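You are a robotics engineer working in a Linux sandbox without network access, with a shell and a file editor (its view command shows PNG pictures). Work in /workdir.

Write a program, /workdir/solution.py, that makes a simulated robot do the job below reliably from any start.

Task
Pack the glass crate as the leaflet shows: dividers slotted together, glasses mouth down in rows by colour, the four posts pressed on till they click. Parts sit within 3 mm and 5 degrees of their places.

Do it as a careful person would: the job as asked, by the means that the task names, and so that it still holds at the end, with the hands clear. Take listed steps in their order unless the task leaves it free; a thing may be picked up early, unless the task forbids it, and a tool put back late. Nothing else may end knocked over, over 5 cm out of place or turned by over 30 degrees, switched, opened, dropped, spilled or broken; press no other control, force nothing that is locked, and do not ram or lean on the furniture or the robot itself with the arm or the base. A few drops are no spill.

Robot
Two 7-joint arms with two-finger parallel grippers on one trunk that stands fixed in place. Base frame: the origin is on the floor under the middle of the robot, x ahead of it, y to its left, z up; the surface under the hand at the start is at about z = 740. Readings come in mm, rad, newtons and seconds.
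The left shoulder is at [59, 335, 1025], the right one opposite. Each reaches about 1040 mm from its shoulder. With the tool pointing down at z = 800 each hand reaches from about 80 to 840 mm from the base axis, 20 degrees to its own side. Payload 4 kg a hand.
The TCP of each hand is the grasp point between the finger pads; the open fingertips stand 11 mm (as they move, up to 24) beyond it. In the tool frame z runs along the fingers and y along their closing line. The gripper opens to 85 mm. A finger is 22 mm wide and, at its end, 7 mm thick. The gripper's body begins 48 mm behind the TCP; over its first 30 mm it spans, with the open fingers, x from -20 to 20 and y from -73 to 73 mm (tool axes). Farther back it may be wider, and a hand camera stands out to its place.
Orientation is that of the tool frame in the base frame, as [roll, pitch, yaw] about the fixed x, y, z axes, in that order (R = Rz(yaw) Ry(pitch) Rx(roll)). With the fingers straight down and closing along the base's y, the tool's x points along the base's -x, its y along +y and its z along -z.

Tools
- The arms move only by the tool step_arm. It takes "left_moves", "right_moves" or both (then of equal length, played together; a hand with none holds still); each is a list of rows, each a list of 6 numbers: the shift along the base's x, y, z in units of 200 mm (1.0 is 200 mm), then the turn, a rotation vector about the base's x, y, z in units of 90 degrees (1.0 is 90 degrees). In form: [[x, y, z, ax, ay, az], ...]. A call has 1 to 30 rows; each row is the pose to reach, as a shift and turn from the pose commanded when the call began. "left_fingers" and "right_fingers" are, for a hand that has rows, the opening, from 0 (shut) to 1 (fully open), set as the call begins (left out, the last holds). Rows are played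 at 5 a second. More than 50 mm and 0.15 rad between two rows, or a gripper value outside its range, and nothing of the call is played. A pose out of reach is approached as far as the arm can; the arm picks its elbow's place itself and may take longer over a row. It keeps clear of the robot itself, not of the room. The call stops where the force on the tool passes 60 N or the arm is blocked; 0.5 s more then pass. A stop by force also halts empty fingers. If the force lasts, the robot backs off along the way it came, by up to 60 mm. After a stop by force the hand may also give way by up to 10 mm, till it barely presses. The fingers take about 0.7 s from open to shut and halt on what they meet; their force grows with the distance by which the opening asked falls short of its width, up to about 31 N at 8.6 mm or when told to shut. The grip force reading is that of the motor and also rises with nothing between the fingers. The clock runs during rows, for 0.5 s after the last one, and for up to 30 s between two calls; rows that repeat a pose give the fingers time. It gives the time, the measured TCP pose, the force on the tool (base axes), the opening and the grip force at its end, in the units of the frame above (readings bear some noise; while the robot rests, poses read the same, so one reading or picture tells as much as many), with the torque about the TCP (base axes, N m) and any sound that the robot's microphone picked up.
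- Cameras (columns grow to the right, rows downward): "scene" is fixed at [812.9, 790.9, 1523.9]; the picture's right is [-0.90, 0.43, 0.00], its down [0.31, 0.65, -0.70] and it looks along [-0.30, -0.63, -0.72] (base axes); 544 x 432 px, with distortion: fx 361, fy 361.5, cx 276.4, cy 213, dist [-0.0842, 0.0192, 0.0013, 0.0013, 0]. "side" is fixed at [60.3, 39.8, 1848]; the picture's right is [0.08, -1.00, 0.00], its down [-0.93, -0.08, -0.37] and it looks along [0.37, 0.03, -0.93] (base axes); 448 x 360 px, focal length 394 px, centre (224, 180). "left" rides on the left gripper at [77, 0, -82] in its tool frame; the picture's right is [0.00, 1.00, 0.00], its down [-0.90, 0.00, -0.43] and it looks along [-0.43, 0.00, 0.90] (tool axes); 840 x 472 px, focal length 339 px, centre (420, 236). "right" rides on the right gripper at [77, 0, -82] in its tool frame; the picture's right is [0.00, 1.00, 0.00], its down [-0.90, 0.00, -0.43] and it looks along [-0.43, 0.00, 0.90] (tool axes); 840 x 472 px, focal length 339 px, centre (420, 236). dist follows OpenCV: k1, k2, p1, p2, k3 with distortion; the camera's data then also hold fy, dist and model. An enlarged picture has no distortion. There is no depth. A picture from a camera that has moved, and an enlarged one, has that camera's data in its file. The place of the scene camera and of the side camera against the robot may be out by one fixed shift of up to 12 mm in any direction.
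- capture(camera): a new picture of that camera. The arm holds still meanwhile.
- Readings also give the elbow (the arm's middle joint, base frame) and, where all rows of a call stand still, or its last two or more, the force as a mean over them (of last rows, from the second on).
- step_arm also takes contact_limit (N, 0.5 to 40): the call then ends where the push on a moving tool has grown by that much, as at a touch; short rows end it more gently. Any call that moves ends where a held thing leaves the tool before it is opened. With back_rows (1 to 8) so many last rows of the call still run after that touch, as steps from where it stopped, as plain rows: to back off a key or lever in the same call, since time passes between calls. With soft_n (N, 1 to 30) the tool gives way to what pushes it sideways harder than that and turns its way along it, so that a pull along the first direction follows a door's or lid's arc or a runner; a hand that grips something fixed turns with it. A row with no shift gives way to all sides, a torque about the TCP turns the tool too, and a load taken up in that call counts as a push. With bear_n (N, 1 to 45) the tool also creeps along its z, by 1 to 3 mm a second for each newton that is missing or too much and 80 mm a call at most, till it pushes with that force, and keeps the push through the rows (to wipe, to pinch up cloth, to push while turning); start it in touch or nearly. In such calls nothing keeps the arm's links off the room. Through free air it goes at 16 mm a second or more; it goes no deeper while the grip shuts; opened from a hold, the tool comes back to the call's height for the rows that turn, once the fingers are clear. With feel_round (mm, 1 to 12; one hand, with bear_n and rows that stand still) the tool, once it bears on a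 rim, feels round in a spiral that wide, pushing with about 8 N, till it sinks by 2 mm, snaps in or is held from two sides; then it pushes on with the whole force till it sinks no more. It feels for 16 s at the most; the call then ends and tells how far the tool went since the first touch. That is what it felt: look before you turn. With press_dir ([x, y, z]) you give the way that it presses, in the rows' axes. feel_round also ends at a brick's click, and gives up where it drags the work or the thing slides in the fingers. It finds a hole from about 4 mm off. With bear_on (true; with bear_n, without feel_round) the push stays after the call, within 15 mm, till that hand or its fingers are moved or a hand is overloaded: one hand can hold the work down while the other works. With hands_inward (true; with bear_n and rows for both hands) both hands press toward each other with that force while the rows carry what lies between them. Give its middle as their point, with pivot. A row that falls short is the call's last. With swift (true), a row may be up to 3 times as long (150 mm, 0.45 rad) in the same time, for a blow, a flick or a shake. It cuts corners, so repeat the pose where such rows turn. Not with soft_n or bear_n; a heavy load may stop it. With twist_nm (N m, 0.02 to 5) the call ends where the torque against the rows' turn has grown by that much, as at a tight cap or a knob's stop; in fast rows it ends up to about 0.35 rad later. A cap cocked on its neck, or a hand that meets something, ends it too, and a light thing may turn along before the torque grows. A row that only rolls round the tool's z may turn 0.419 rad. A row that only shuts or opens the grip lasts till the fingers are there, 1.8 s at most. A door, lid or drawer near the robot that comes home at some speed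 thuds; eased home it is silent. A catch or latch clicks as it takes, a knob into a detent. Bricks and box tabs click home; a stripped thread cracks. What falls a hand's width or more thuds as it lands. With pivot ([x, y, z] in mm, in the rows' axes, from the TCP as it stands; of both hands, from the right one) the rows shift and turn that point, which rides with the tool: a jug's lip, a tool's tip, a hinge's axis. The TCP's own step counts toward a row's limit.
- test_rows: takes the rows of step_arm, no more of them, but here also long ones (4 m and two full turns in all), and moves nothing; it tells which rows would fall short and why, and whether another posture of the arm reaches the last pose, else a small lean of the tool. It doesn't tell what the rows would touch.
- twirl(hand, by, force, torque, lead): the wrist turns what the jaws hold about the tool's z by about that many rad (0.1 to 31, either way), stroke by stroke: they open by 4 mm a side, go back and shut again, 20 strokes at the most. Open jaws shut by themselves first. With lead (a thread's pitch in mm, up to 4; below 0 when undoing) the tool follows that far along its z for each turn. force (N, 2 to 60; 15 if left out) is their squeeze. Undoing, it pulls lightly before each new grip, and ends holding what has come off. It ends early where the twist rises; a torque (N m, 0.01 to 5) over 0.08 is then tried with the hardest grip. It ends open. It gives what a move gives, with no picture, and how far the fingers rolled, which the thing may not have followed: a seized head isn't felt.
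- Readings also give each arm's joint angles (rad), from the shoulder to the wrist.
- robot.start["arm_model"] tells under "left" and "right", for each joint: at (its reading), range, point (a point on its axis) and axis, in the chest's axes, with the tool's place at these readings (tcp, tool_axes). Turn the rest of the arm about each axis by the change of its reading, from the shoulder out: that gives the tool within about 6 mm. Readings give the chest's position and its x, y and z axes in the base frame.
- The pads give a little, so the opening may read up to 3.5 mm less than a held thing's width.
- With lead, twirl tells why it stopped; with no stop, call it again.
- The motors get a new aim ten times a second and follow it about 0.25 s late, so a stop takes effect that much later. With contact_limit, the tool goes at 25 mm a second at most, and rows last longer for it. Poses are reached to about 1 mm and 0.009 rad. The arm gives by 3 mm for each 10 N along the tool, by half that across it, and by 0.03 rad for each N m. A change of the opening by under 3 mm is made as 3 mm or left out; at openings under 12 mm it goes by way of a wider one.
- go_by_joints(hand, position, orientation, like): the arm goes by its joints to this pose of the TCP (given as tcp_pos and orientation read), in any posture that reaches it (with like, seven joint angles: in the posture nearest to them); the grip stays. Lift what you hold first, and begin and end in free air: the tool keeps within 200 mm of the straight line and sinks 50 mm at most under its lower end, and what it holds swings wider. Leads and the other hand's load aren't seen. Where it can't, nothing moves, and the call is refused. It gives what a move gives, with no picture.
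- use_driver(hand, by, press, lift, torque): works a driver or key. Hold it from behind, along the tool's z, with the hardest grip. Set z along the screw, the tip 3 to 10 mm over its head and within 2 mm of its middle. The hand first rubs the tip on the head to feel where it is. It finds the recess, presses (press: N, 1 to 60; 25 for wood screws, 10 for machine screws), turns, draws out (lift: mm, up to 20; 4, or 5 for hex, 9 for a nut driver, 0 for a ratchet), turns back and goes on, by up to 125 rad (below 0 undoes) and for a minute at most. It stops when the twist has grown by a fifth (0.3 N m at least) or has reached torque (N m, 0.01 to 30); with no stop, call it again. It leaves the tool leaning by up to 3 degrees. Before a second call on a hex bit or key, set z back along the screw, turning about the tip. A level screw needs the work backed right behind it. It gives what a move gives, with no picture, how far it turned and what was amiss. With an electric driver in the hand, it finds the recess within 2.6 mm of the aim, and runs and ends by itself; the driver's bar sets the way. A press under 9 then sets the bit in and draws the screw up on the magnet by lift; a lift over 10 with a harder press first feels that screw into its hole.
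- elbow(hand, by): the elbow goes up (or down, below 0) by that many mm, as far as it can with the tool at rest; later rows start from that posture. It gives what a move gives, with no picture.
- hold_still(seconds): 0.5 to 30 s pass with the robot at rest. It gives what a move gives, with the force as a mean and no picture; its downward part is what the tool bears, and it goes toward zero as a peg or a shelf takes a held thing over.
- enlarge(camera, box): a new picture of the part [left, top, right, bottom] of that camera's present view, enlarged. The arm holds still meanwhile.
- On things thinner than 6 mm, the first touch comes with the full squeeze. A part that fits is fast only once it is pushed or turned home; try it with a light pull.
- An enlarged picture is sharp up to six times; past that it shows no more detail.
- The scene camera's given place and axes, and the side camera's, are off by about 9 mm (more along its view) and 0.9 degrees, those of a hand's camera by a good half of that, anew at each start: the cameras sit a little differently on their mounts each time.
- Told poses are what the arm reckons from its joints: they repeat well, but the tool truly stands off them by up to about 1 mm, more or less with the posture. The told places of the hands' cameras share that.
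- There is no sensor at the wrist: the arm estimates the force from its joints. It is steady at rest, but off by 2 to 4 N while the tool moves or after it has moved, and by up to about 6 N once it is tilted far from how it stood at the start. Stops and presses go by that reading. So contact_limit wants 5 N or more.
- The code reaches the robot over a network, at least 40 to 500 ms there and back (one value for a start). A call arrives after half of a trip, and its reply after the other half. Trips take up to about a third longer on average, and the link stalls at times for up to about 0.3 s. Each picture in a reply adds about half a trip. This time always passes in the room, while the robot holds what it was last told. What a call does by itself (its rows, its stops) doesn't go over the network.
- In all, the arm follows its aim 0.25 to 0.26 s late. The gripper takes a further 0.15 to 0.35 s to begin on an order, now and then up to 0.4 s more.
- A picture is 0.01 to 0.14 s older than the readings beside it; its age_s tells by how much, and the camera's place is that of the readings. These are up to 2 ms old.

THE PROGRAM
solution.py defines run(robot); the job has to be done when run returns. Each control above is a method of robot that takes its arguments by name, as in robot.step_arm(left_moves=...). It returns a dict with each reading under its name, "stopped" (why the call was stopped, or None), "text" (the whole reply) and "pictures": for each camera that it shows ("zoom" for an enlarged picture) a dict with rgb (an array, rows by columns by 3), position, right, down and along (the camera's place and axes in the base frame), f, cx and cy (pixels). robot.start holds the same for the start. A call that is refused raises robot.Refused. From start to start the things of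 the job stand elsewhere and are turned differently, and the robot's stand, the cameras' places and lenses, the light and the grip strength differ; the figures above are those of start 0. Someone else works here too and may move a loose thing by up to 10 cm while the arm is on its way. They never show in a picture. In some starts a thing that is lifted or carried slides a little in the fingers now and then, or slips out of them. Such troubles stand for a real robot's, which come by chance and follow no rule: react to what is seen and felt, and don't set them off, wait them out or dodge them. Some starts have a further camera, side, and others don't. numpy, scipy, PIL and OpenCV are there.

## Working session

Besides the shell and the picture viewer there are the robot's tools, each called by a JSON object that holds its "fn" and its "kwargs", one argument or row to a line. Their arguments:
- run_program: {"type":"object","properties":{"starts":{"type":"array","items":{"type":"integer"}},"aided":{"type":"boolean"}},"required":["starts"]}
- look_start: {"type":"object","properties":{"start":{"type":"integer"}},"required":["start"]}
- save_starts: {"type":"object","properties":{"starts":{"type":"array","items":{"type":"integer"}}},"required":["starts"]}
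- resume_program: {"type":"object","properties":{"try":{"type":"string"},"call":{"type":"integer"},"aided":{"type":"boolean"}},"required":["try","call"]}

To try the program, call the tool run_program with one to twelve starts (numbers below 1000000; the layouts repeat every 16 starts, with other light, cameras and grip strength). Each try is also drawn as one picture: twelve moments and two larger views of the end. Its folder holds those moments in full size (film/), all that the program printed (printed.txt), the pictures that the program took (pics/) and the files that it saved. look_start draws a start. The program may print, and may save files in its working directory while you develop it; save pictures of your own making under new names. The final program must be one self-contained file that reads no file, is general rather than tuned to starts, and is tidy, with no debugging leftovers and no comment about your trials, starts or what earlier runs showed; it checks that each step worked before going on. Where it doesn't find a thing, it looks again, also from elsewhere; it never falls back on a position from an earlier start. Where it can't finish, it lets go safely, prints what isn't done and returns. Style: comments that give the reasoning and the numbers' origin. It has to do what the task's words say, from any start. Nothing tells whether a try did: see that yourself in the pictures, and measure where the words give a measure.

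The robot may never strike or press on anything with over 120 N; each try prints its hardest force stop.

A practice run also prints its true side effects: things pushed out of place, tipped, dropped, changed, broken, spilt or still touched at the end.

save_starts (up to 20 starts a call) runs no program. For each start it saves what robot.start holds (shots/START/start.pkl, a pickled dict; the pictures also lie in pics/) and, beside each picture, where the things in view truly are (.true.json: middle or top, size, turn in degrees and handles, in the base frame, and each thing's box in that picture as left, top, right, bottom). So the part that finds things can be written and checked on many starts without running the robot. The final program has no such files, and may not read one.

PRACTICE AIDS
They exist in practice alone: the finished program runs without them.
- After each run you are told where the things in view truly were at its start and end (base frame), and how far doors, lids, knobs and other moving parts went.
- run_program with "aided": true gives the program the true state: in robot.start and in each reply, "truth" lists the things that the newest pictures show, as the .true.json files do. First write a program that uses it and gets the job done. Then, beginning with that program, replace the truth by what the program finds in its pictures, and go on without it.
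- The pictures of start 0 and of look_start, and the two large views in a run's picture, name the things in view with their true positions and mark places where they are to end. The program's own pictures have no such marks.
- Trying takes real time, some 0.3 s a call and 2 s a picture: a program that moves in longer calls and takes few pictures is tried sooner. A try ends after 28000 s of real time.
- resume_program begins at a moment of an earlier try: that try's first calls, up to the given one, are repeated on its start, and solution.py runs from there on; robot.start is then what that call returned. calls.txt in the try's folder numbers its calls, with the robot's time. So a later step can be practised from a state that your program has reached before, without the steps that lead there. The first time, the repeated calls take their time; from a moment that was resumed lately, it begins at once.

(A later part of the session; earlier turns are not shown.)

View /workdir/tmp/o.png

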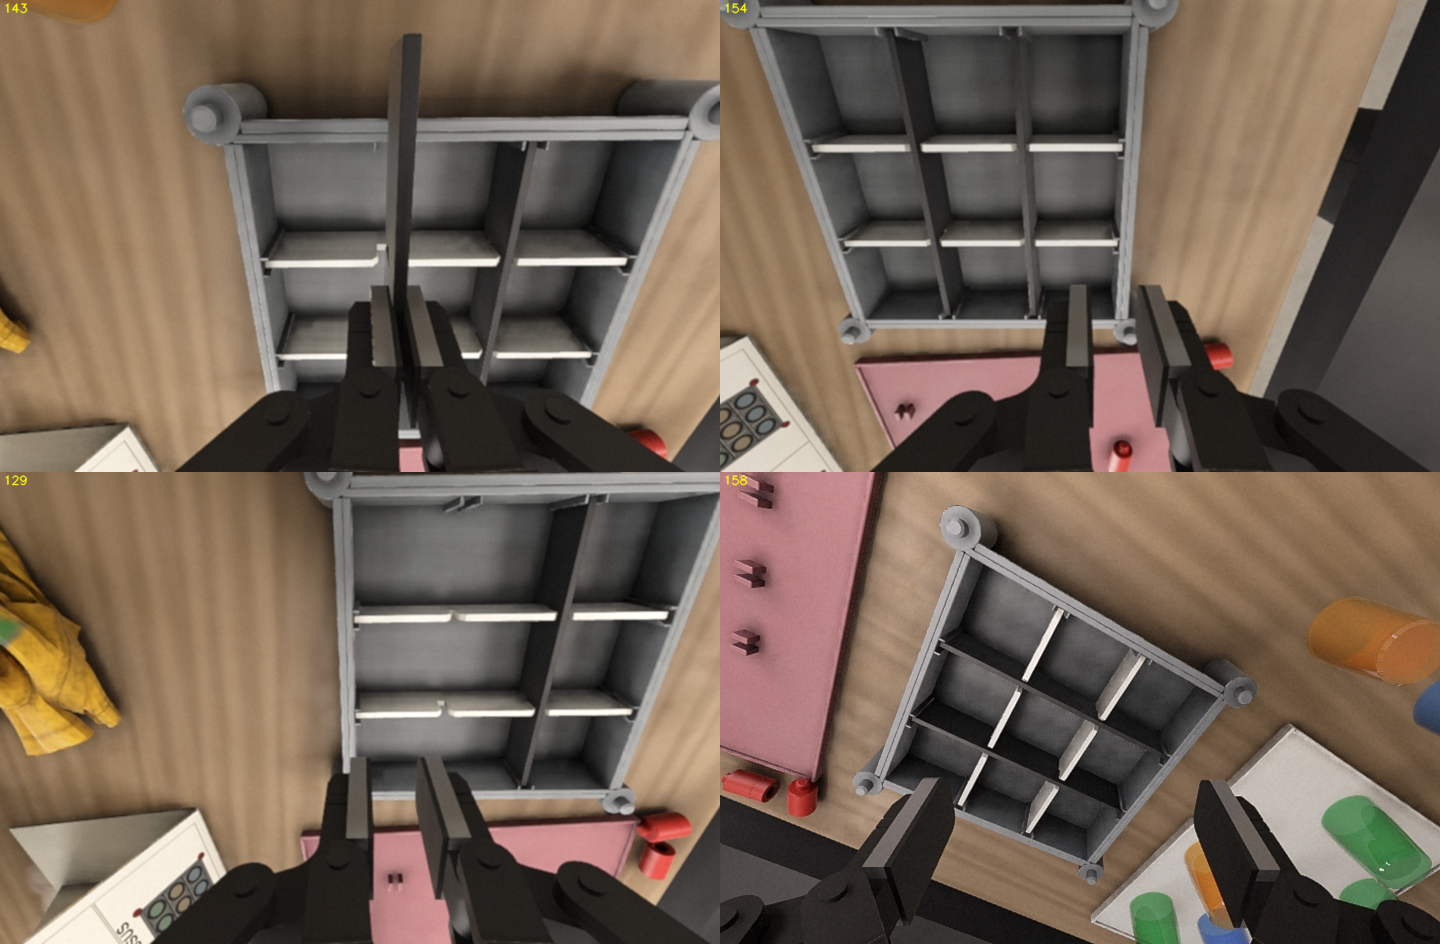

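```bash
cd /workdir && cat dev/p4_parts.py
```

```text
# ---------------------------------------------------------------------------
# The parts: their shapes, and finding them
#
# A part's own z is up when it is packed, and its origin the middle of its foot.
# The measures were taken from close pictures.
# ---------------------------------------------------------------------------
TRAY = TABLE + 8.0          # the floor of both trays
RED = 33.0                  # hue: posts measure 45 and more, the pink tray and orange glasses up to 27
TABLE_HUE = np.array([13.0, 16.0])          # grey is near (0, 0)
HUES = {"green": (-22.0, 24.0), "orange": (20.0, 31.0), "blue": (-12.0, -17.0)}
DIVIDER_LENGTH, DIVIDER_THICKNESS, DIVIDER_HEIGHT = 188.0, 4.0, 36.0
GLASS_MOUTH, GLASS_BASE, GLASS_RIM_AT, GLASS_HEIGHT = 27.0, 21.2, 64.5, 66.0    # radii, heights
POST_RADIUS, POST_BODY, PIN_RADIUS, POST_HEIGHT = 11.0, 33.0, 4.9, 41.0


def cone_outline(eye, low, high, count):
    """The outline of a cone about z between two (height, radius) rings, as seen from `eye`:
    its two sides, and each ring where a face that is seen meets one that isn't."""
    slope = (high[1] - low[1]) / (high[0] - low[0])
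    facing = (low[1] + slope * (eye[2] - low[0])) / max(np.hypot(eye[0], eye[1]), 1e-6)
    half = np.degrees(np.arccos(np.clip(facing, -1, 1)))     # of the mantle that is seen
    parts = []
    for angle in bearing(eye) + np.array([-half, half]):
        out = heading(angle)
        side = line(low[1] * out + low[0] * UP, high[1] * out + high[0] * UP, count + 2, -out)[1:-1]
        side[:, 1] *= abs(facing) < 1
        parts.append(side)
    angles = np.linspace(0, 360, 2 * count, endpoint=False)
    on_seen_mantle = np.abs(wrapped(angles - bearing(eye))) < half
    for (height, radius), end_seen, inward in ((low, eye[2] < low[0], 1), (high, eye[2] > high[0], -1)):
        ring = arc(height * UP, radius, angles, 1.0)
        ring[:, 2, 2] = inward
        ring[:, 1] *= (on_seen_mantle != end_seen)[:, None]
        parts.append(ring)
    return np.concatenate(parts)


def unsigned(edges):
    return edges * np.array([1.0, 1.0, 0.0])[:, None]


def glass_base_shape(eye):
    """The thick base shows as a strongly coloured disc, whatever lies behind it."""
    return arc(GLASS_RIM_AT * UP, GLASS_BASE, np.arange(0, 360, 7.5))


def glass_shape(eye):
    """The outline. From above the whole base shows, with its inner face; from below the whole mouth."""
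    outline = unsigned(cone_outline(eye, (0.0, GLASS_MOUTH), (GLASS_RIM_AT, GLASS_BASE), 16)[:-32])
    base, inner = glass_base_shape(eye), arc(58.0 * UP, 18.25, np.arange(0, 360, 15))
    if eye[2] < GLASS_HEIGHT:
        base[base[:, 0, :2] @ eye[:2] < 0, 1] = inner[:, 1] = 0
    if eye[2] < 0:
        outline[-32:] = arc(0 * UP, GLASS_MOUTH, np.linspace(0, 360, 32, endpoint=False))
    return np.concatenate([base, inner, outline])


def post_shape(eye):
    """The body and the pin on top of it, whose last mm is bevelled."""
    body = cone_outline(eye, (0.0, POST_RADIUS), (POST_BODY, POST_RADIUS), 12)
    pin = cone_outline(eye, (POST_BODY, PIN_RADIUS), (POST_HEIGHT - 1.0, PIN_RADIUS), 6)
    for edges, radius, low, high in ((pin, POST_RADIUS, 0.0, POST_BODY), (body, PIN_RADIUS, POST_BODY, POST_HEIGHT)):
        # Where one lies before or behind the other there is red on both sides.
        ray = edges[:, None, 0] + unit(eye - edges[:, None, 0]) * np.arange(-44.0, 45.0)[:, None]
        inside = (np.hypot(ray[..., 0], ray[..., 1]) < radius) & (ray[..., 2] > low) & (ray[..., 2] < high)
        edges[inside.any(axis=1), 1] = 0
    return np.concatenate([body, pin])


def post_top_shape(eye):
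    """From above, the top's whole rim shows too, and tells how far off the post is."""
    return np.concatenate([post_shape(eye), arc(POST_BODY * UP, POST_RADIUS, bearing(eye) + np.arange(-100, 101, 8)),
                           arc(POST_HEIGHT * UP, PIN_RADIUS - 1.0, np.arange(0, 360, 30))])


def divider_shape(eye):
    """The outline, and the edge between face and long side where that side is well in view."""
    x, y, z = DIVIDER_LENGTH / 2, DIVIDER_THICKNESS / 2, DIVIDER_HEIGHT
    near = np.copysign(y, eye[1])
    upper, lower = (z, 0.0) if eye[2] > z / 2 else (0.0, z)
    over = abs(eye[2] - z / 2) - z / 2              # above 0 a long side is seen
    face = np.concatenate([line((4 - x, near, lower), (x - 4, near, lower), 20)]
                          + [line((end, rim, 4), (end, rim, z - 4), 6)
                             for end in (-x, x) for rim in [-near if eye[0] / end > 1 else near]])
    face[:, 1] *= abs(eye[1]) > 0.08 * np.linalg.norm(eye)
    side = np.concatenate([line((2 - x, near, upper), (x - 2, near, upper), 40)]
                          + [line((end, -1, upper), (end, 1, upper), 6) for end in (-x, x)])
    side[:, 1] *= over > 0.7 * abs(eye[1])
    rim = -near if over > 0 else near
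    return np.concatenate([line((2 - x, rim, upper), (x - 2, rim, upper), 40), side, face])


def slot_shape(eye):
    """The sides of the two slots, which reach halfway down from a white divider's top."""
    near = np.copysign(DIVIDER_THICKNESS / 2, eye[1])
    return np.concatenate([line((x + side, near, 20), (x + side, near, 32), 5)
                           for x in (-GUIDE_AT, GUIDE_AT) for side in (-2.3, 2.3)])


class Part:
    """A divider, glass or post: what it is, and its origin and axes in some frame."""

    def __init__(self, kind, colour, origin, axes):
        self.kind, self.colour = kind, colour
        self.origin, self.axes = np.array(origin, float), axes
        self.share = 0.0

    def at(self, point):
        return self.origin + np.asarray(point, float) @ self.axes.T

    def moved(self, origin, axes=None):
        return Part(self.kind, self.colour, origin, self.axes if axes is None else axes)

    @property
    def name(self):
        return f"{self.colour} {self.kind}"

    @property
    def middle(self):
        return self.at(UP * {"divider": DIVIDER_HEIGHT, "glass": GLASS_HEIGHT, "post": POST_BODY}[self.kind] / 2)

    @property
    def lean(self):
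        return angle_between(self.axes[:, 2], UP)

    def edges(self, view, shape=None):
        shape = shape or {"divider": divider_shape, "glass": glass_shape, "post": post_shape}[self.kind]
        return placed(shape((view.eye - self.origin) @ self.axes), self.axes, self.origin)

    def skin(self):
        """Points of its surface, some 6 mm apart, to keep a hand clear of."""
        if self.kind == "divider":
            return self.at(box_corners(np.linspace(-94, 94, 32), (-2, 2), np.linspace(0, DIVIDER_HEIGHT, 5)))
        if self.kind == "glass":
            rings = [(h, np.interp(h, (0, GLASS_RIM_AT), (GLASS_MOUTH, GLASS_BASE))) for h in (0, 22, 44, 55, 66)]
            rings.append((GLASS_HEIGHT, 11))
        else:
            rings = [(h, POST_RADIUS) for h in (0, 8, 16, 24, 32)] + [(0, 5), (41, PIN_RADIUS)]
        return self.at(np.concatenate([arc(h * UP, r, np.arange(0, 360, 20))[:, 0] for h, r in rings]))

    def within(self, origin, axes):
        """The same part, told in the frame that has this origin and these axes."""
        return self.moved((self.origin - origin) @ axes, axes.T @ self.axes)

    def out_of(self, origin, axes):
        return self.moved(origin + axes @ self.origin, axes @ self.axes)

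    def sought(self, view, shifts, turns, frame=np.eye(3), shape=None, channel="lab"):
        """The best of these shifts and turns, for a start too far off for `fitted`."""
        best = (-1.0, self)
        for turn in turns:
            turned = self.nudged(np.r_[0, 0, 0, turn], frame)
            edges = turned.edges(view, shape)
            scores = view.score_shifts(unsigned(edges) if channel == "lab" else edges, channel, shifts @ frame.T)
            if scores.max() > best[0]:
                best = (scores.max(), turned.moved(turned.origin + frame @ shifts[scores.argmax()]))
        return best[1]

    def nudged(self, numbers, frame):
        """Shifted, and turned about its middle, by six numbers in the axes of `frame`."""
        turn = turned_by(frame @ numbers[3:])
        return self.moved(self.middle + frame @ numbers[:3] + turn @ (self.origin - self.middle), turn @ self.axes)

    def end_for_end(self):
        return self.nudged(np.array([0, 0, 0, 0, 0, 180.0]), np.eye(3))

    def fitted(self, views, spread, frame=np.eye(3), shape=None, reaches=(4, 3, 2, 2)):
        """The part moved onto the pictures' edges; its `share` tells how well it lies on them."""
        numbers, share = fit_edges(views, lambda x, view: unsigned(self.nudged(x, frame).edges(view, shape)),
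                                   np.zeros(6), spread, reaches=reaches)
        part = self.nudged(numbers, frame)
        part.share = share
        return part


def lying_axes(angle):
    """Of a post on its side, with its pin toward this angle."""
    return turn_z(angle) @ turn_y(90.0)


def peaks(score, floor, spacing):
    """The indices of the local highs of a map that are above `floor`, best first."""
    highs = cv2.dilate(score, cv2.getStructuringElement(cv2.MORPH_ELLIPSE, (2 * spacing + 1,) * 2))
    found = np.argwhere((score >= highs) & (score > floor))
    return [tuple(i) for i in found[np.argsort(-score[tuple(found.T)])]]


def median_at(views, points, channel):
    """The median colour at these points over the pictures that show them."""
    seen = np.concatenate([pick(view.channel(channel), uv)[:, 0][view.sees(uv)]
                           for view in views for uv in [view.project(points)]])
    return np.median(seen, axis=0) if len(seen) else np.zeros(seen.shape[1])


def glass_colour(views, glass):
    """By the picture with the strongest hue, as glare whitens the base."""
    points = glass.at(arc(GLASS_HEIGHT * UP, 13.0, np.arange(0, 360, 30))[:, 0])
    hue = max((median_at([view], points, "hue") for view in views), key=np.linalg.norm)
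    name = min(HUES, key=lambda n: np.linalg.norm(hue - HUES[n]))
    return name if np.linalg.norm(hue - HUES[name]) < 0.7 * np.linalg.norm(HUES[name]) else None


def on_best_floor(views, glass):
    """The glass fitted on the table and on a tray, whichever is better. A lower one looks
    the same farther along the line of sight."""
    top = glass.at([GLASS_RIM_AT * UP])
    ray = sum((view.sees(view.project(top)) + 0.01) * unit(top[0] - view.eye) for view in views)
    return max((glass.moved(glass.origin + ray * (foot - glass.origin[2]) / ray[2])
                .fitted(views, (3, 3, 0.1, 0.01, 0.01, 0.01), reaches=(5, 3, 2, 2)) for foot in (TABLE, TRAY)),
               key=lambda fit: fit.share)


def find_glasses(views, centre, span, feet=(TABLE, TRAY)):
    """Upturned glasses by the ring of their base, which is a circle in a level plan."""
    step, angles = 1.5, np.radians(np.arange(0, 360, 15))
    ring = np.stack([np.cos(angles), np.sin(angles)], axis=1)
    candidates = []
    for foot in feet:
        points = plan_points(centre, 0.0, span + 25, step, foot + GLASS_RIM_AT)
        total, count = 0.0, 0.0
        for view in views:
            uv = view.project(points)
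            plan, seen = cv2.GaussianBlur(pick(view.channel("lab"), uv), (0, 0), 0.7), view.sees(uv)
            dx, dy = np.gradient(plan, axis=(0, 1))
            for c, s in ring[:len(ring) // 2].astype(np.float32):
                # An edge along the ring counts for it, one across it against.
                rise = np.linalg.norm(c * dx + s * dy, axis=-1) - np.linalg.norm(c * dy - s * dx, axis=-1)
                rise = np.where(seen, rise / (np.abs(rise) + 1.5), 0)
                for way in (1, -1):
                    shift = tuple(np.round(-way * GLASS_BASE / step * np.array([c, s])).astype(int))
                    total = total + np.roll(rise, shift, (0, 1))
                    count = count + np.roll(seen, shift, (0, 1))
        inner = (slice(16, -16),) * 2
        score = (total / np.maximum(count + 0.15 * len(ring), len(ring)))[inner].astype(np.float32)
        candidates += [(score[i], points[inner][i] - GLASS_RIM_AT * UP) for i in peaks(score, 0.45, 8)[:30]]
    glasses = []
    for score, origin in sorted(candidates, key=lambda c: -c[0]):
        if all(apart(origin, other.origin) > 44 for other in glasses):
            glass = Part("glass", None, origin, np.eye(3))
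            glass = glass.fitted(views, (3, 3, 2, 0.01, 0.01, 0.01), shape=glass_base_shape, reaches=(3, 2))
            glass.colour = glass_colour(views, glass)
            if glass.colour and glass.share > 0.6:
                glass = on_best_floor(views, glass)
                glass.score = score  #D
                # A mouth, seen from one side only, can pass for a base; it has no outline.
                if glass.share > 0.36:
                    glasses.append(glass)
    return glasses


class Tray:
    """The pink tray that the dividers stand on, as the rectangle round what is pink."""

    def __init__(self, views, centre, span):
        points = plan_points(centre, 0.0, span, 2.0, TRAY + 2)
        pink = share_of_views(views, points, lambda hue: (hue[..., 0] > hue[..., 1] + 7) & (hue[..., 0] < RED))
        pink = (pink > 0.5).astype(np.uint8)
        for step, size in ((cv2.MORPH_OPEN, 3), (cv2.MORPH_CLOSE, 9), (cv2.MORPH_OPEN, 15)):
            pink = cv2.morphologyEx(pink, step, np.ones((size, size)))
        patches, labels, sizes, _ = cv2.connectedComponentsWithStats(pink)
        if patches < 2:
            raise Setback("the dividers' tray wasn't found")
        patch = points[labels == 1 + sizes[1:, cv2.CC_STAT_AREA].argmax()]
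        middle, size, yaw = cv2.minAreaRect(patch[:, :2].astype(np.float32))
        self.origin, self.axes = np.r_[middle, TRAY], turn_z(wrapped(yaw, 90))
        self.half = np.array(size if abs(wrapped(yaw, 180)) < 45 else size[::-1]) / 2

    def floor_at(self, place):
        inside = np.abs((place - self.origin) @ self.axes)[:2] < self.half
        return TRAY if inside.all() else TABLE

    def at_leaflet(self, place):
        """Whether a place is by the leaflet, whose printed parts aren't to be mistaken for real ones."""
        x, y, _ = (place - self.origin) @ self.axes
        return x > self.half[0] + 25 and abs(y) < self.half[1] + 130

    def skin(self):
        """Its rim, 6 mm over its floor, and the leaflet's stand, which leans away behind it."""
        x, y = self.half - 1.5
        rim = [box_corners((-x, x), np.arange(-y, y, 5), [6]), box_corners(np.arange(-x, x, 5), (-y, y), [6])]
        leaflet = [box_corners([x + 0.3 * z], np.arange(-y - 100, y + 100, 20), [z]) for z in range(20, 260, 20)]
        return self.origin + np.concatenate(rim + leaflet) @ self.axes.T


def share_of_views(views, points, test, least=1):
    """For each point, the share of the pictures that show it, counted as no fewer than `least`,
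    whose hue there passes the test."""
    passed, count = 0.0, 0.0
    for view in views:
        uv = view.project(points)
        passed, count = passed + view.sees(uv) * test(pick(view.channel("hue"), uv)), count + view.sees(uv)
    return (passed / np.maximum(count, least)).astype(np.float32)


def divider_colour(views, divider):
    """White is over 1.2 times as light as the picture's median, and black under 0.9 times even
    in glare; the middle one of the pictures counts."""
    face = divider.at(box_corners(np.arange(-60, 61, 8), [0], (12, 20, 28)))
    lightness = [median_at([view], face, "lab")[0] / np.median(view.channel("lab")[view.clear > 0, 0])
                 for view in views if view.sees(view.project(face)).mean() > 0.3]
    divider.light = lightness  #D
    return "black" if np.median(lightness or [0]) < 1.0 else "white"


def find_dividers(views, centre, span, yaws, floor_at):
    """Upright dividers. From any side a divider is a band that is less red than the tray or
    table before its foot and beyond its top; a shadow is as red as they are."""
    step, candidates = 1.5, []
    for yaw, foot in itertools.product(yaws, (TABLE, TRAY)):
        across = heading(yaw + 90)
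        points = plan_points(centre, yaw, span + 95, (4 * step, step), foot)
        total, count = 0.0, 0.0
        for view in views:
            toward = np.sign((view.eye - points) @ across)[..., None] * across
            uvs = [view.project(points + offset) for offset in
                   (14 * UP, 33 * UP, DIVIDER_HEIGHT * UP - 5.5 * toward, 5.5 * toward)]
            low, high, beyond, before = (pick(view.channel("lab"), uv)[..., 1] for uv in uvs)
            seen = view.sees(uvs[2]) & view.sees(uvs[3])
            contrast = np.minimum(before - low, beyond - high) / np.maximum(np.maximum(before, beyond), 10)
            total, count = total + seen * np.clip(contrast, -0.1, 0.5), count + seen
        score = cv2.blur((total / np.maximum(count, 1.5)).astype(np.float32), (1, int(DIVIDER_LENGTH / step / 4)),
                         borderType=cv2.BORDER_CONSTANT)
        candidates += [(score[i], points[i], yaw) for i in peaks(score, 0.25, 6)[:8] if floor_at(points[i]) == foot]
    dividers = []
    for score, origin, yaw in sorted(candidates, key=lambda c: -c[0]):
        if all(abs((origin - other.origin) @ other.axes[:, 1]) > 20 or apart(origin, other.origin) > 190
               for other in dividers):
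            divider = Part("divider", None, origin, turn_z(yaw))
            divider = divider.fitted(views, (4, 1.5, 0.5, 0.01, 0.01, 1.5), divider.axes)
            divider.colour = divider_colour(views, divider)
            divider.score = score  #D
            dividers.append(divider)
    return [divider for divider in dividers if divider.share > 0.45]


def post_gap(a, b):
    """The distance between the axes of two posts' bodies; at 22 mm they touch side to side."""
    along = np.linspace(POST_RADIUS - 2, POST_BODY - POST_RADIUS + 2, 5)[:, None] * UP
    return np.linalg.norm(a.at(along)[:, None] - b.at(along), axis=-1).min()


def post_scores(views, post, shifts=np.zeros((1, 3))):
    """The mean over the pictures that show the post; where there is but one, a faint one is added.
    Edges of hue tell a post from shadows and rims; edges of any kind hold where glare pales it."""
    scores = [view.score_shifts(edges, channel, shifts)
              for view in views if view.sees(view.project(post.skin())).mean() > 0.6
              for outline in [post.edges(view)] for edges, channel in ((outline, "hue"), (unsigned(outline), "lab"))]
    return np.mean(scores + [np.full(len(shifts), 0.3)] * (4 - len(scores)), axis=0)


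def red_share(views, post):
    """How much of the post is red in the pictures that show it."""
    points = 0.7 * post.skin() + 0.3 * post.middle
    hues = [pick(view.channel("hue"), uv)[view.sees(uv), 0, 0] for view in views for uv in [view.project(points)]]
    return np.mean(np.concatenate(hues + [[0]]) > RED)


def bore_shade(views, post):
    """How light the middle of the post's foot is against its rim, in the pictures that it faces.
    From close by a bore measures up to 0.3, from afar up to 0.8; a pin measures more than that."""
    shades = []
    for view in views:
        middle, rim = (view.project(post.at(arc(0 * UP, radius, np.arange(0, 360, 30))[:, 0])) for radius in (2.5, 9.0))
        if angle_between(post.origin - view.eye, post.axes[:, 2]) < 60 and view.sees(rim).all():
            red = view.rgb[..., 0] + np.float32(1)
            shades.append(min(np.median(pick(red, middle)) / np.median(pick(red, rim)), 1.3))
    return np.mean(shades or [1.0])


def settled_post(views, post):
    """The post fitted on its floor, with the pin at the end where it and the bore fit better."""
    if post.lean < 45:
        return post.fitted(views, (2, 2, 0.5, 0.01, 0.01, 0.01), reaches=(3, 2))
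    ends = []
    for way in (post, post.end_for_end()):
        shifts = grid((1, 1), (1, 1), (8, 1)) @ way.axes.T * [1, 1, 0]
        way = way.moved(way.origin + shifts[post_scores(views, way, shifts).argmax()])
        ends.append(way.fitted(views, (2, 2, 0.5, 0.5, 0.5, 8), reaches=(3, 2, 2)))
    return max(ends, key=lambda end: end.share + post_scores(views, end)[0] - 0.5 * bore_shade(views, end))


def find_posts(views, centre, span, floor_at):
    """Posts, lying or standing. Only places near something red can hold one."""
    points = plan_points(centre, 0.0, span, 2.0, TRAY + POST_RADIUS - 2)
    red = cv2.blur(share_of_views(views, points, lambda hue: hue[..., 0] > RED), (7, 7)) > 0.28
    patches, labels = cv2.connectedComponents(cv2.dilate(red.astype(np.uint8), np.ones((5, 5))))
    candidates = []
    for patch in range(1, patches):
        places = points[labels == patch]
        places[:, 2] = [floor_at(place) for place in places]
        middle = places.mean(axis=0)
        poses = [Part("post", "red", middle, np.eye(3))]
        poses += [Part("post", "red", middle + POST_RADIUS * UP - POST_BODY / 2 * heading(a), lying_axes(a))
                  for a in np.arange(0, 360, 12)]
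        for pose in poses:
            scores = post_scores(views, pose, places - middle)
            for i in np.argsort(-scores)[:len(places) // 40]:
                candidates.append((scores[i], pose.moved(pose.origin + places[i] - middle)))
    tried = []
    for score, post in sorted(candidates, key=lambda c: -c[0]):
        if score > 0.35 and all(post_gap(post, other) > 18 for other in tried):
            post = settled_post(views, post)
            post.score = red_share(views, post)  #D
            post.share = min(post.share, post_scores(views, post)[0]) - 0.3 * (1 - red_share(views, post))
            tried.append(post)
    # Posts come to about 0.8, and to 0.5 in glare or from one picture; the gap between two to 0.4.
    return [post for post in tried if post.share > 0.44]
```

```bash
cd /workdir && cat dev/p7_grasps.py | sed -n '/^def seen_closely/,$p'; cat dev/p2_edges.py; sed -n '/^def find_fallen_dividers/,$p' dev/p5_strays.py
```

```text
def seen_closely(view, part):
    """A part that rests within some mm of where it is thought to be, as this picture shows it."""
    if part.kind == "divider":
        frame = turn_z(bearing(part.axes[:, 0]))
        part = part.sought(view, grid((0, 1), (10, 0.5), (0, 1)), grid((0, 1), (0, 1), (4, 0.4)), frame)
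        part = part.fitted([view], (0.1, 1, 0.1, 0.01, 0.01, 1), frame, reaches=(3, 2))
        lower = part.origin - view.eye
        lower = frame[:, 1] * (lower @ frame[:, 1]) / -lower[2] - UP           # keeps the long edges where they show
        part = by_its_ends(view, part, grid((35, 0.5), (9, 1.5)) @ np.array([part.axes[:, 0], lower]))
        return part.fitted([view], (1, 1, 0.5, 0.01, 0.01, 1), frame, reaches=(3, 2, 2))
    lying = part.lean > 30 and part.lean < 150
    turns, turning = grid((0, 1), (0, 1), (16 * lying, 4)), 4 if lying else 0.01
    if part.kind == "post":
        part = part.sought(view, grid((7, 1.0), (7, 1.0), (0, 1)), turns, channel="hue")
        return part.fitted([view], (2, 2, 0.5, 0.01, 0.01, turning))
    # From afar, a glass on a tray may have been taken for one on the table, or the other way round.
    standing = part.lean < 1 and part.origin[2] < TRAY + 4
    starts = [part] + [part.moved(np.r_[part.origin[:2], foot]) for foot in (TABLE, TRAY) if standing]
    return max((start.sought(view, grid((9, 1.0), (9, 1.0), (0, 1)), turns)
                .fitted([view], (2, 2, 0.3, 0.01, 0.01, turning), reaches=(3, 2, 2)) for start in starts),
               key=lambda fit: fit.share)


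def seen_in_hand(view, held, slides):
    """The held part as the picture shows it. The pads fix its y, and its turn about x and z.
    It may have slid along any of these directions (tool frame), so each is tried in steps;
    nothing but a clearly better fit is taken for a slide."""
    shape = post_top_shape if held.kind == "post" else None
    if held.kind == "divider":
        divider = held.out_of(view.tcp, view.axes)
        held = by_its_ends(view, divider, grid((30, 0.5)) * divider.axes[:, 0]).within(view.tcp, view.axes)

    def fit(shift, turn=0.0):
        start = held.nudged(np.r_[shift, 0, turn, 0], np.eye(3)).out_of(view.tcp, view.axes)
        seen = start.fitted([view], (1.5, 0.5, 1.5, 0.3, 1.5, 0.3), view.axes, shape, reaches=(5, 3, 2, 2))
        return seen.share - min(0.012 * np.linalg.norm(shift), 0.12) - 0.01 * abs(turn), seen

    fits = [fit(np.zeros(3))] + [fit(far * way * [1, 0, 1]) for way in slides for far in np.arange(2.5, 21, 2.5)]
    if max(worth for worth, _ in fits) < 0.5:
        fits += [fit(shift, turn) for shift in grid((6, 3), (0, 1), (6, 3)) for turn in (-12, -6, 0, 6, 12)]
    seen = max(fits, key=lambda f: f[0])[1]
    held = seen.within(view.tcp, view.axes)
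    held.share = seen.share
    return held


def seen_in_air(view, part, holder):
    """A part in the other hand, whose tool has the axes `holder`, as this picture shows it.
    Pinched by its edges, a divider may have rolled between the pads."""
    turns = grid((21, 7) if part.kind == "divider" else (0, 1), (6, 1.5), (0, 1))
    shifts = grid((9, 1.5), (9, 1.5), (6, 3)) @ (holder.T @ view.axes).T
    shifts = shifts[np.abs(shifts[:, 1]) < 4.6]             # the pads hold it in their middle
    return part.sought(view, shifts, turns, holder).fitted([view], (2, 2, 2, 4, 2, 1), holder, reaches=(3, 2, 2))


def seen_in_place(views, part):
    """A packed part, as these pictures show it."""
    if part.kind == "divider":          # the guides fix all but its height and pitch
        starts = [part.nudged(np.array([0, 0, up, 0, 0, 0.0]), part.axes) for up in (0, 4, 8)]
        spread = (1, 0.3, 3, 0.3, 2, 0.2)
    else:
        starts = [part.moved(part.origin + shift) for shift in grid((2.5, 2.5), (2.5, 2.5), (0, 1))]
        spread = (2, 2, 0.5, 0.5, 0.5, 0.01)
    return max((start.fitted(views, spread, part.axes, reaches=(4, 3, 2)) for start in starts), key=lambda fit: fit.share)


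def sits_in(part, place):
    """Whether a part is in this place. A glass has 5 mm of play toward the corners of its cell."""
    aligned = part.kind != "divider" or abs(part.axes[:, 0] @ place.axes[:, 0]) > 0.997
    return (part.name == place.name and aligned and apart(part.middle, place.middle) < 6
            and abs(part.middle[2] - place.middle[2]) < 3 and angle_between(part.axes[:, 2], place.axes[:, 2]) < 4)


# ---------------------------------------------------------------------------
# Pictures, and fitting the edges of a known shape to them
#
# A shape's edges are an array of N x 3 x 3: for each sample its place, its
# direction (zero if it is hidden), and the way to its brighter side (zero if
# either may be brighter).
# ---------------------------------------------------------------------------
def line(start, end, count, brighter=(0.0, 0.0, 0.0)):
    start, end = np.array(start, float), np.array(end, float)
    edges = np.empty((count, 3, 3))
    edges[:, 0] = np.linspace(start, end, count)
    edges[:, 1] = unit(end - start)
    edges[:, 2] = brighter
    return edges


def arc(centre, radius, angles, inside=0.0):
    """Samples of a level circle; `inside` is 1 where the inside is the brighter side."""
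    a = np.radians(angles)
    out = np.stack([np.cos(a), np.sin(a), 0 * a], axis=1)
    along = np.stack([-np.sin(a), np.cos(a), 0 * a], axis=1)
    return np.stack([np.asarray(centre, float) + radius * out, along, -inside * out], axis=1)


def placed(edges, axes, origin):
    edges = edges @ axes.T
    edges[:, 0] += origin
    return edges


def box_corners(xs, ys, zs):
    return np.array(list(itertools.product(xs, ys, zs)), float)


def pick(image, uv):
    """Values at picture places; a pixel's middle lies at its index plus a half."""
    uv = np.asarray(uv, np.float32).reshape(uv.shape[0], -1, 2) - np.float32(0.5)
    return cv2.remap(image, uv, None, cv2.INTER_LINEAR, borderMode=cv2.BORDER_REPLICATE)


def edge_strength(step, signed):
    """The rise of the first channel where the brighter side is known, else any change."""
    return np.where(signed, np.maximum(step[..., 0], 0.0), np.linalg.norm(step, axis=-1))


class View:
    """A picture of a hand's camera, tied to the pose that the tool had."""

    def __init__(self, picture, tcp, axes, opening, mount):
        self.rgb = np.ascontiguousarray(picture["rgb"])
        self.focus = picture["f"]
        self.middle = np.array([picture["cx"], picture["cy"]], float)
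        self.tcp, self.axes, self.opening = tcp, axes, opening
        self.channels = {}
        self.remount(mount)
        self.unveil()

    def remount(self, mount):
        """`mount` is the camera's shift (tool axes) and turn (its own axes) from nominal."""
        self.eye = self.tcp + self.axes @ (CAMERA_PLACE + mount[:3])
        self.to_camera = turned_by(mount[3:6]) @ CAMERA_AXES @ self.axes.T

    def project(self, points):
        q = (points - self.eye) @ self.to_camera.T
        return self.middle + self.focus * q[..., :2] / np.maximum(q[..., 2:], 1.0)

    def from_tool(self, points):
        return points @ self.axes.T + self.tcp

    def unveil(self):
        """Counts the whole picture as seen, but for its border."""
        self.clear = np.zeros(self.rgb.shape[:2], np.uint8)
        self.clear[4:-4, 4:-4] = 1

    def veil(self, points, margin=3):
        """Counts what lies behind the hull of these points as unseen."""
        hull = cv2.convexHull(np.clip(self.project(points), -3000, 3000).astype(np.int32))
        cv2.fillConvexPoly(self.clear, hull, 0)
        cv2.polylines(self.clear, [hull], True, 0, 2 * margin)

    def veiled(self, hulls):
        """A copy in which each of these sets of points is veiled too."""
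        view = copy.copy(self)
        view.clear = self.clear.copy()
        for points in hulls:
            view.veil(points)
        return view

    def veil_fingers(self):
        """Each finger as four boxes: pad, its back, the knuckle and the links to the palm."""
        self.unveil()
        half, tip = self.opening / 2, fingertip(self.opening)
        for side in (-1, 1):
            for x, y, z in (((-11, 11), (0, 8), (-38, 0)), ((-9, 9), (7, 14), (-45, -4)),
                            ((-16, 16), (0, 22), (-60, -34)), ((-20, 20), (12, 48), (-75, -42))):
                corners = box_corners(x, side * (half + np.array(y)), tip + np.array(z))
                self.veil(self.from_tool(corners))
        self.veil(self.from_tool(box_corners((-20, 20), (-60, 60), (-62, -48))))
        return self

    def sees(self, uv):
        rows, columns = self.clear.shape
        u = np.clip(uv[..., 0], 0, columns - 1).astype(int)
        v = np.clip(uv[..., 1], 0, rows - 1).astype(int)
        return self.clear[v, u] > 0

    def channel(self, name):
        """The picture as CIE Lab ("lab"), or as the logarithms of red over green and of green
        over blue ("hue"), which shade doesn't change; 50 of those make a factor of e."""
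        if name not in self.channels:
            rgb = cv2.GaussianBlur(self.rgb.astype(np.float32), (0, 0), 0.7)
            if name == "lab":
                image = cv2.cvtColor(rgb / 255, cv2.COLOR_RGB2Lab) * np.float32([1, 1.5, 1.5])
            else:
                image = np.ascontiguousarray(-50 * np.diff(np.log(rgb + 8), axis=-1))
            self.channels[name] = image
        return self.channels[name]

    def normals(self, edges):
        """The samples' picture places, their normals toward the brighter side, and whether
        that side is known."""
        uv = self.project(edges[:, 0])
        along = unit(self.project(edges[:, 0] + 0.2 * edges[:, 1]) - uv)
        normal = along[:, ::-1] * [1.0, -1.0]
        toward = self.project(edges[:, 0] + 0.2 * edges[:, 2]) - uv
        normal[(normal * toward).sum(axis=1) < 0] *= -1
        return uv, normal, edges[:, 2].any(axis=1)

    def find_edges(self, edges, channel, reach):
        """For each sample the best edge within `reach` px across it, nearer ones preferred."""
        uv, normal, signed = self.normals(edges)
        offsets = np.arange(-reach - 1, reach + 1.01, 0.5)
        across = uv[:, None] + normal[:, None] * offsets[:, None]
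        along = normal[:, None, ::-1] * [1.0, -1.0]
        profile = sum(pick(self.channel(channel), across + k * along) for k in (-1.5, 0, 1.5)) / 3
        strength = edge_strength(profile[:, 2:] - profile[:, :-2], signed[:, None])
        before, here, after = strength[:, :-2], strength[:, 1:-1], strength[:, 2:]
        offsets = offsets[2:-2]
        merit = here * (here > before) * (here >= after) * np.exp(-(offsets / reach) ** 2)
        n, best = np.arange(len(uv)), merit.argmax(axis=1)
        a, b, c = before[n, best], here[n, best], after[n, best]
        offset = offsets[best] + 0.5 * np.clip(0.5 * (a - c) / np.minimum(a - 2 * b + c, -1e-6), -1, 1)
        seen = self.sees(uv) & edges[:, 1].any(axis=1)
        return uv + normal * offset[:, None], normal, seen & (merit[n, best] > 0.9), seen

    def score_shifts(self, edges, channel, shifts, blur=1.0):
        """How well the picture bears out these edges (0 to 1) when moved by each shift."""
        key = (channel, blur)
        if key not in self.channels:
            image = cv2.GaussianBlur(self.channel(channel), (0, 0), blur)
            self.channels[key] = [cv2.Sobel(image, -1, *d, scale=blur / 8) for d in ((1, 0), (0, 1))]
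        dx, dy = self.channels[key]
        edges = edges[edges[:, 1].any(axis=1)]
        _, normal, signed = self.normals(edges)
        normal = normal.astype(np.float32)
        scores = []
        for part in np.array_split(shifts, len(shifts) // 4000 + 1):
            uv = self.project(edges[None, :, 0] + part[:, None])
            rise = edge_strength(pick(dx, uv) * normal[:, :1] + pick(dy, uv) * normal[:, 1:], signed)
            # Strong edges saturate, so that many weak ones beat a few strong; what is
            # out of sight counts like a faint edge.
            scores.append(np.where(self.sees(uv), rise / (rise + 1.5), 0.2).mean(axis=1))
        return np.concatenate(scores)


def grid(*spans):
    """All combinations of (half range, step) for each axis."""
    steps = [np.arange(-(half // step), half // step + 1) * step for half, step in spans]
    return np.stack(np.meshgrid(*steps, indexing="ij"), axis=-1).reshape(-1, len(spans)).astype(float)


def fit_edges(views, model, guess, spread, channel="lab", reaches=(4, 3, 2, 2)):
    """Adjusts the numbers of model(numbers, view) until its edges lie on the pictures' edges.

    `spread` is how far each number may be off the guess. Returns the numbers and the
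    share of the visible samples that lie within a pixel of an edge."""
    x, guess = np.array(guess, float), np.array(guess, float)
    prior = 1.0 / np.square(spread)
    share = 0.0
    for reach in reaches:
        misses, slopes, visible = [], [], 0
        for view in views:
            found, normal, good, seen = view.find_edges(model(x, view), channel, reach)

            def miss(numbers):
                points = model(numbers, view)[:, 0]
                return ((view.project(points) - found) * normal).sum(axis=1)[good]

            nudged = np.array([miss(x + 0.01 * e) for e in np.eye(len(x))]).T
            misses.append(miss(x))
            slopes.append((nudged - misses[-1][:, None]) / 0.01)
            visible += seen.sum()
        misses, slopes = np.concatenate(misses), np.concatenate(slopes)
        step = np.zeros(len(x))
        for scale in np.geomspace(reach, reach / 4, 6):       # Cauchy weights, drawn ever tighter
            weight = 1.0 / (1.0 + ((misses + slopes @ step) / scale) ** 2)
            weighted = slopes.T * weight
            step = np.linalg.solve(weighted @ slopes + np.diag(prior),
                                   prior * (guess - x) - weighted @ misses)
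        x += step
        share = (np.abs(misses + slopes @ step) < 1.0).sum() / max(visible, 0.25 * len(found))
    return x, share


def find_fallen_dividers(views, centre, span, crate):
    """Dividers, best first, by long edges that several pictures agree on."""
    lines = lines_in_space(views, np.asarray(centre), span)
    starts = [divider_on_line(near, ends) for ends in lines[:800]
              for near in [showing(views, ends.mean(axis=0))] if len(near) > 1]
    print('lines', len(lines))  #D
    tried, found = [], []
    for _, start in sorted(starts, key=lambda start: -start[0]):
        near = showing(views, start.middle)
        if (len(tried) < 25 and len(near) > 1 and not in_crate_wall(crate, start)
                and all(np.linalg.norm(start.middle - other) > 6 for other in tried)):
            tried.append(start.middle)
            # Each edge is a pair of lines, 4 mm apart, so there are several fair fits close by.
            fits = [start.nudged(np.array([0, aside, 0, roll, 0, 0.0]), start.axes).fitted(near, FREE_POSE)
                    for aside in (-2, 2) for roll in (-6, 0, 6)]
            divider = max(fits, key=lambda fit: fit.share)
            if merit(near, divider) > 1.36 and not in_crate_wall(crate, divider):
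                found += as_true_divider(near, divider)
    return [divider for _, divider in sorted(found, key=lambda find: -find[0])]
```

```bash
cd /workdir && sed -n '/^class View/,$p' dev/p1_base.py; cat dev/p3_crate.py
```

```text
# ---------------------------------------------------------------------------
# The crate, and setting the hand cameras right by it and by the fingers
#
# A crate's pose is (x, y, yaw, z of its foot). In its own frame the label is on
# the wall at -y. Its measures were taken from close pictures.
# ---------------------------------------------------------------------------
WALL_INNER, WALL_OUTER, WALL_TOP = 95.1, 103.6, 46.3
BOSS_AT, BOSS_RADIUS, BOSS_TOP, PEG_TOP = 105.8, 12.0, 46.4, 57.0
FLOOR, GUIDE_AT, CELL_PITCH = 6.7, 32.0, 64.0


def crate_shape():
    """The rim, the guide ribs beside each divider, and the corner bosses with their pegs."""
    corner = np.array([BOSS_AT, BOSS_AT, 0.0])
    side = [line((-88, y, WALL_TOP), (88, y, WALL_TOP), 30) for y in (WALL_INNER, WALL_OUTER)]
    side += [arc(corner + BOSS_TOP * UP, BOSS_RADIUS, np.linspace(-60, 150, 18)),
             arc(corner + PEG_TOP * UP, 3.3, np.arange(0, 360, 60))]
    for x in (-GUIDE_AT - 5.4, -GUIDE_AT + 5.4, GUIDE_AT - 5.4, GUIDE_AT + 5.4):
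        side.append(line((x, WALL_INNER - 3.5, WALL_TOP), (x, WALL_INNER - 1.0, WALL_TOP), 3))
    return np.concatenate([placed(np.concatenate(side), turn_z(a), 0.0) for a in (0, 90, 180, 270)])


CRATE_EDGES = crate_shape()


def in_crate(crate, point):
    """A point of the crate's frame, in the base frame."""
    return np.asarray(point, float) @ turn_z(crate[2]).T + [crate[0], crate[1], crate[3]]


def crate_edges(crate, view=None):
    return placed(CRATE_EDGES, turn_z(crate[2]), [crate[0], crate[1], crate[3]])


def plan_points(centre, yaw, half, step, z):
    """A square of level points about `centre`, indexed along the turned x, then y."""
    a, b = np.meshgrid(*(np.arange(-half, half + s / 2, s) for s in np.broadcast_to(step, 2)), indexing="ij")
    return np.stack([a, b, 0 * a], axis=-1) @ turn_z(yaw).T + [centre[0], centre[1], z]


def search_crate(view, centre, span, foot):
    """The likeliest crate within `span` of `centre`, at any yaw, by its square rim: a band
    that is brighter than the inside next to it and has some edge outside."""
    step = 1.5
    inner, outer = int(round(WALL_INNER / step)), int(round(WALL_OUTER / step))
    best = (-1.0, None)
    for yaw in np.arange(-45.0, 45.0, 1.5):
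        points = plan_points(centre, yaw, span + 110, step, foot + WALL_TOP)
        uv = view.project(points)
        plan, seen = pick(view.channel("lab"), uv), view.sees(uv)
        total = 0.0
        for axis in (0, 1):
            rise = np.gradient(plan, axis=axis)
            length = (113, 1) if axis == 0 else (1, 113)      # 170 mm of a wall

            def along_wall(strength):
                return cv2.blur(np.where(seen, strength / (strength + 1.5), 0.15), length)

            any_edge = along_wall(np.linalg.norm(rise, axis=-1))
            for way in (1, -1):
                brighter = along_wall(np.maximum(way * rise[..., 0], 0.0))
                total = total + np.sqrt(np.maximum(np.roll(brighter, -way * inner, axis)
                                                   * np.roll(any_edge, -way * outer, axis), 0))
        total, points = total[outer:-outer, outer:-outer], points[outer:-outer, outer:-outer]
        at = np.unravel_index(total.argmax(), total.shape)
        if total[at] > best[0]:
            best = (total[at], np.array([points[at][0], points[at][1], yaw, foot]))
    return best[1]


def fit_crate(view, guess, span=6.0):
    """The crate's pose from one picture, within `span` of a guess. A groove halves the rim, so
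    a fit 4 mm off can look fair: the guess stands unless the search finds clearly better."""
    shifts = grid((span, 1.0), (span, 1.0), (0, 1))
    best = (-1.0, guess)
    for turn in (0.0, -0.8, 0.8, -1.6, 1.6):
        turned = guess + [0, 0, turn, 0]
        scores = view.score_shifts(crate_edges(turned), "lab", shifts)
        if scores.max() > best[0]:
            best = (scores.max(), turned + np.insert(shifts[scores.argmax()], 2, 0.0))
    near, far = (fit_edges([view], crate_edges, start, (2, 2, 1, 0.7), reaches=(3, 2.5, 2)) for start in (guess, best[1]))
    return far if far[1] > near[1] + 0.04 else near


def fit_peg(view, crate, corner):
    """Where the peg at this corner (crate frame) is, from its own edges and its boss's."""
    peg = np.concatenate([arc(BOSS_TOP * UP, BOSS_RADIUS, np.arange(0, 360, 8)),
                          arc(PEG_TOP * UP, 3.3, np.arange(0, 360, 20))])
    rim = CRATE_EDGES[np.linalg.norm(CRATE_EDGES[:, 0, :2] - corner[:2], axis=1) < 60]
    edges = placed(np.concatenate([placed(peg, np.eye(3), corner * [1, 1, 0]), rim]),
                   turn_z(crate[2]), in_crate(crate, (0, 0, 0)))
    shifts = grid((6, 0.5), (6, 0.5), (0, 1))
    start = shifts[view.score_shifts(edges, "lab", shifts).argmax(), :2]
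    shift, share = fit_edges([view], lambda x, _: placed(edges, np.eye(3), np.r_[x, 0]), start, (1, 1), reaches=(3, 2))
    return in_crate(crate, corner) + np.r_[shift, 0], share


def label_redness(view, crate):
    """How much redder the middle of the wall at -y is than its sides, or None if that wall
    isn't in view. The label is 90 by 24 mm, and half of it is white letters."""
    if unit(view.eye - in_crate(crate, (0, -100, 22))) @ heading(crate[2] - 90) < np.sin(np.radians(20)):
        return None
    redness = []
    for xs in (np.arange(-43, 44, 2), np.r_[-80:-54:2, 56:81:2]):
        uv = view.project(in_crate(crate, box_corners(xs, [-99.5], np.arange(12, 31, 2))))
        if view.sees(uv).mean() < 0.6:
            return None
        redness.append(pick(view.channel("hue"), uv)[view.sees(uv), 0, 0])
    return np.percentile(redness[0], 75) - np.median(redness[1])


def finger_shape():
    """The edges of the fully open pads, tool frame. Each has a light strip on the side that
    faces the camera, between black rubber and the black finger: it shows on any background."""
    x, face, inner, outer, back, tip = 10.55, 42.4, 44.3, 49.5, -25.8, 10.8
    finger = np.concatenate([
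        line((x, inner, back + 2), (x, inner, tip - 6), 14, (0, 1, 0)),
        line((x, outer, back + 2), (x, outer, tip - 14), 12, (0, -1, 0)),
        line((x, inner + 1, back), (x, outer - 1, back), 6, (0, 0, 1)),
        line((-x, face, back + 6), (-x, face, tip - 6), 10),
        line((-6, face, tip), (6, face, tip), 6),
        line((x - 1.4, inner + 0.5, tip - 0.6), (x - 1.4, outer - 1, tip - 0.6), 6)])
    return np.concatenate([finger, finger * [1, -1, 1]])


FINGER_EDGES = finger_shape()


def finger_edges(view):
    return placed(FINGER_EDGES, view.axes, view.tcp)


MOUNT_SPREAD = (8, 8, 12, 0.6, 0.6, 0.6)


def mount_by_fingers(views):
    """The camera's mount from where the open fingers show in its pictures. The mount is
    good to about 5 mm across the view and 12 mm along it, so the search spans 3 times that."""
    for view in views:
        view.remount(np.zeros(6))
        view.unveil()
    shift = np.zeros(3)
    for shifts, blur in ((grid((16, 1.0), (16, 1.0), (36, 3.0)), 2.0),
                         (grid((1.5, 0.3), (1.5, 0.3), (4, 1.0)), 1.0)):
        shifts = shift + shifts @ CAMERA_AXES
        scores = sum(view.score_shifts(finger_edges(view), "lab", -shifts @ view.axes.T, blur)
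                     for view in views)
        shift = shifts[scores.argmax()]

    def model(mount, view):
        view.remount(mount)
        return finger_edges(view)

    return fit_edges(views, model, np.r_[shift, 0, 0, 0], MOUNT_SPREAD)


def mount_by_crate(views, mount, crate):
    """The mount and the crate together. Pictures from different sides part the camera's errors
    from the crate's place, and the fingers give the camera's height."""
    def model(numbers, view):
        view.remount(numbers[:6])
        return crate_edges(numbers[6:])

    numbers, share = fit_edges(views, model, np.r_[mount, crate], (0.7, 0.7, 0.4, 0.3, 0.3, 0.3, 5, 5, 2, 0.7),
                               reaches=(6, 4, 3, 2, 2))
    return numbers[:6], numbers[6:], share
```

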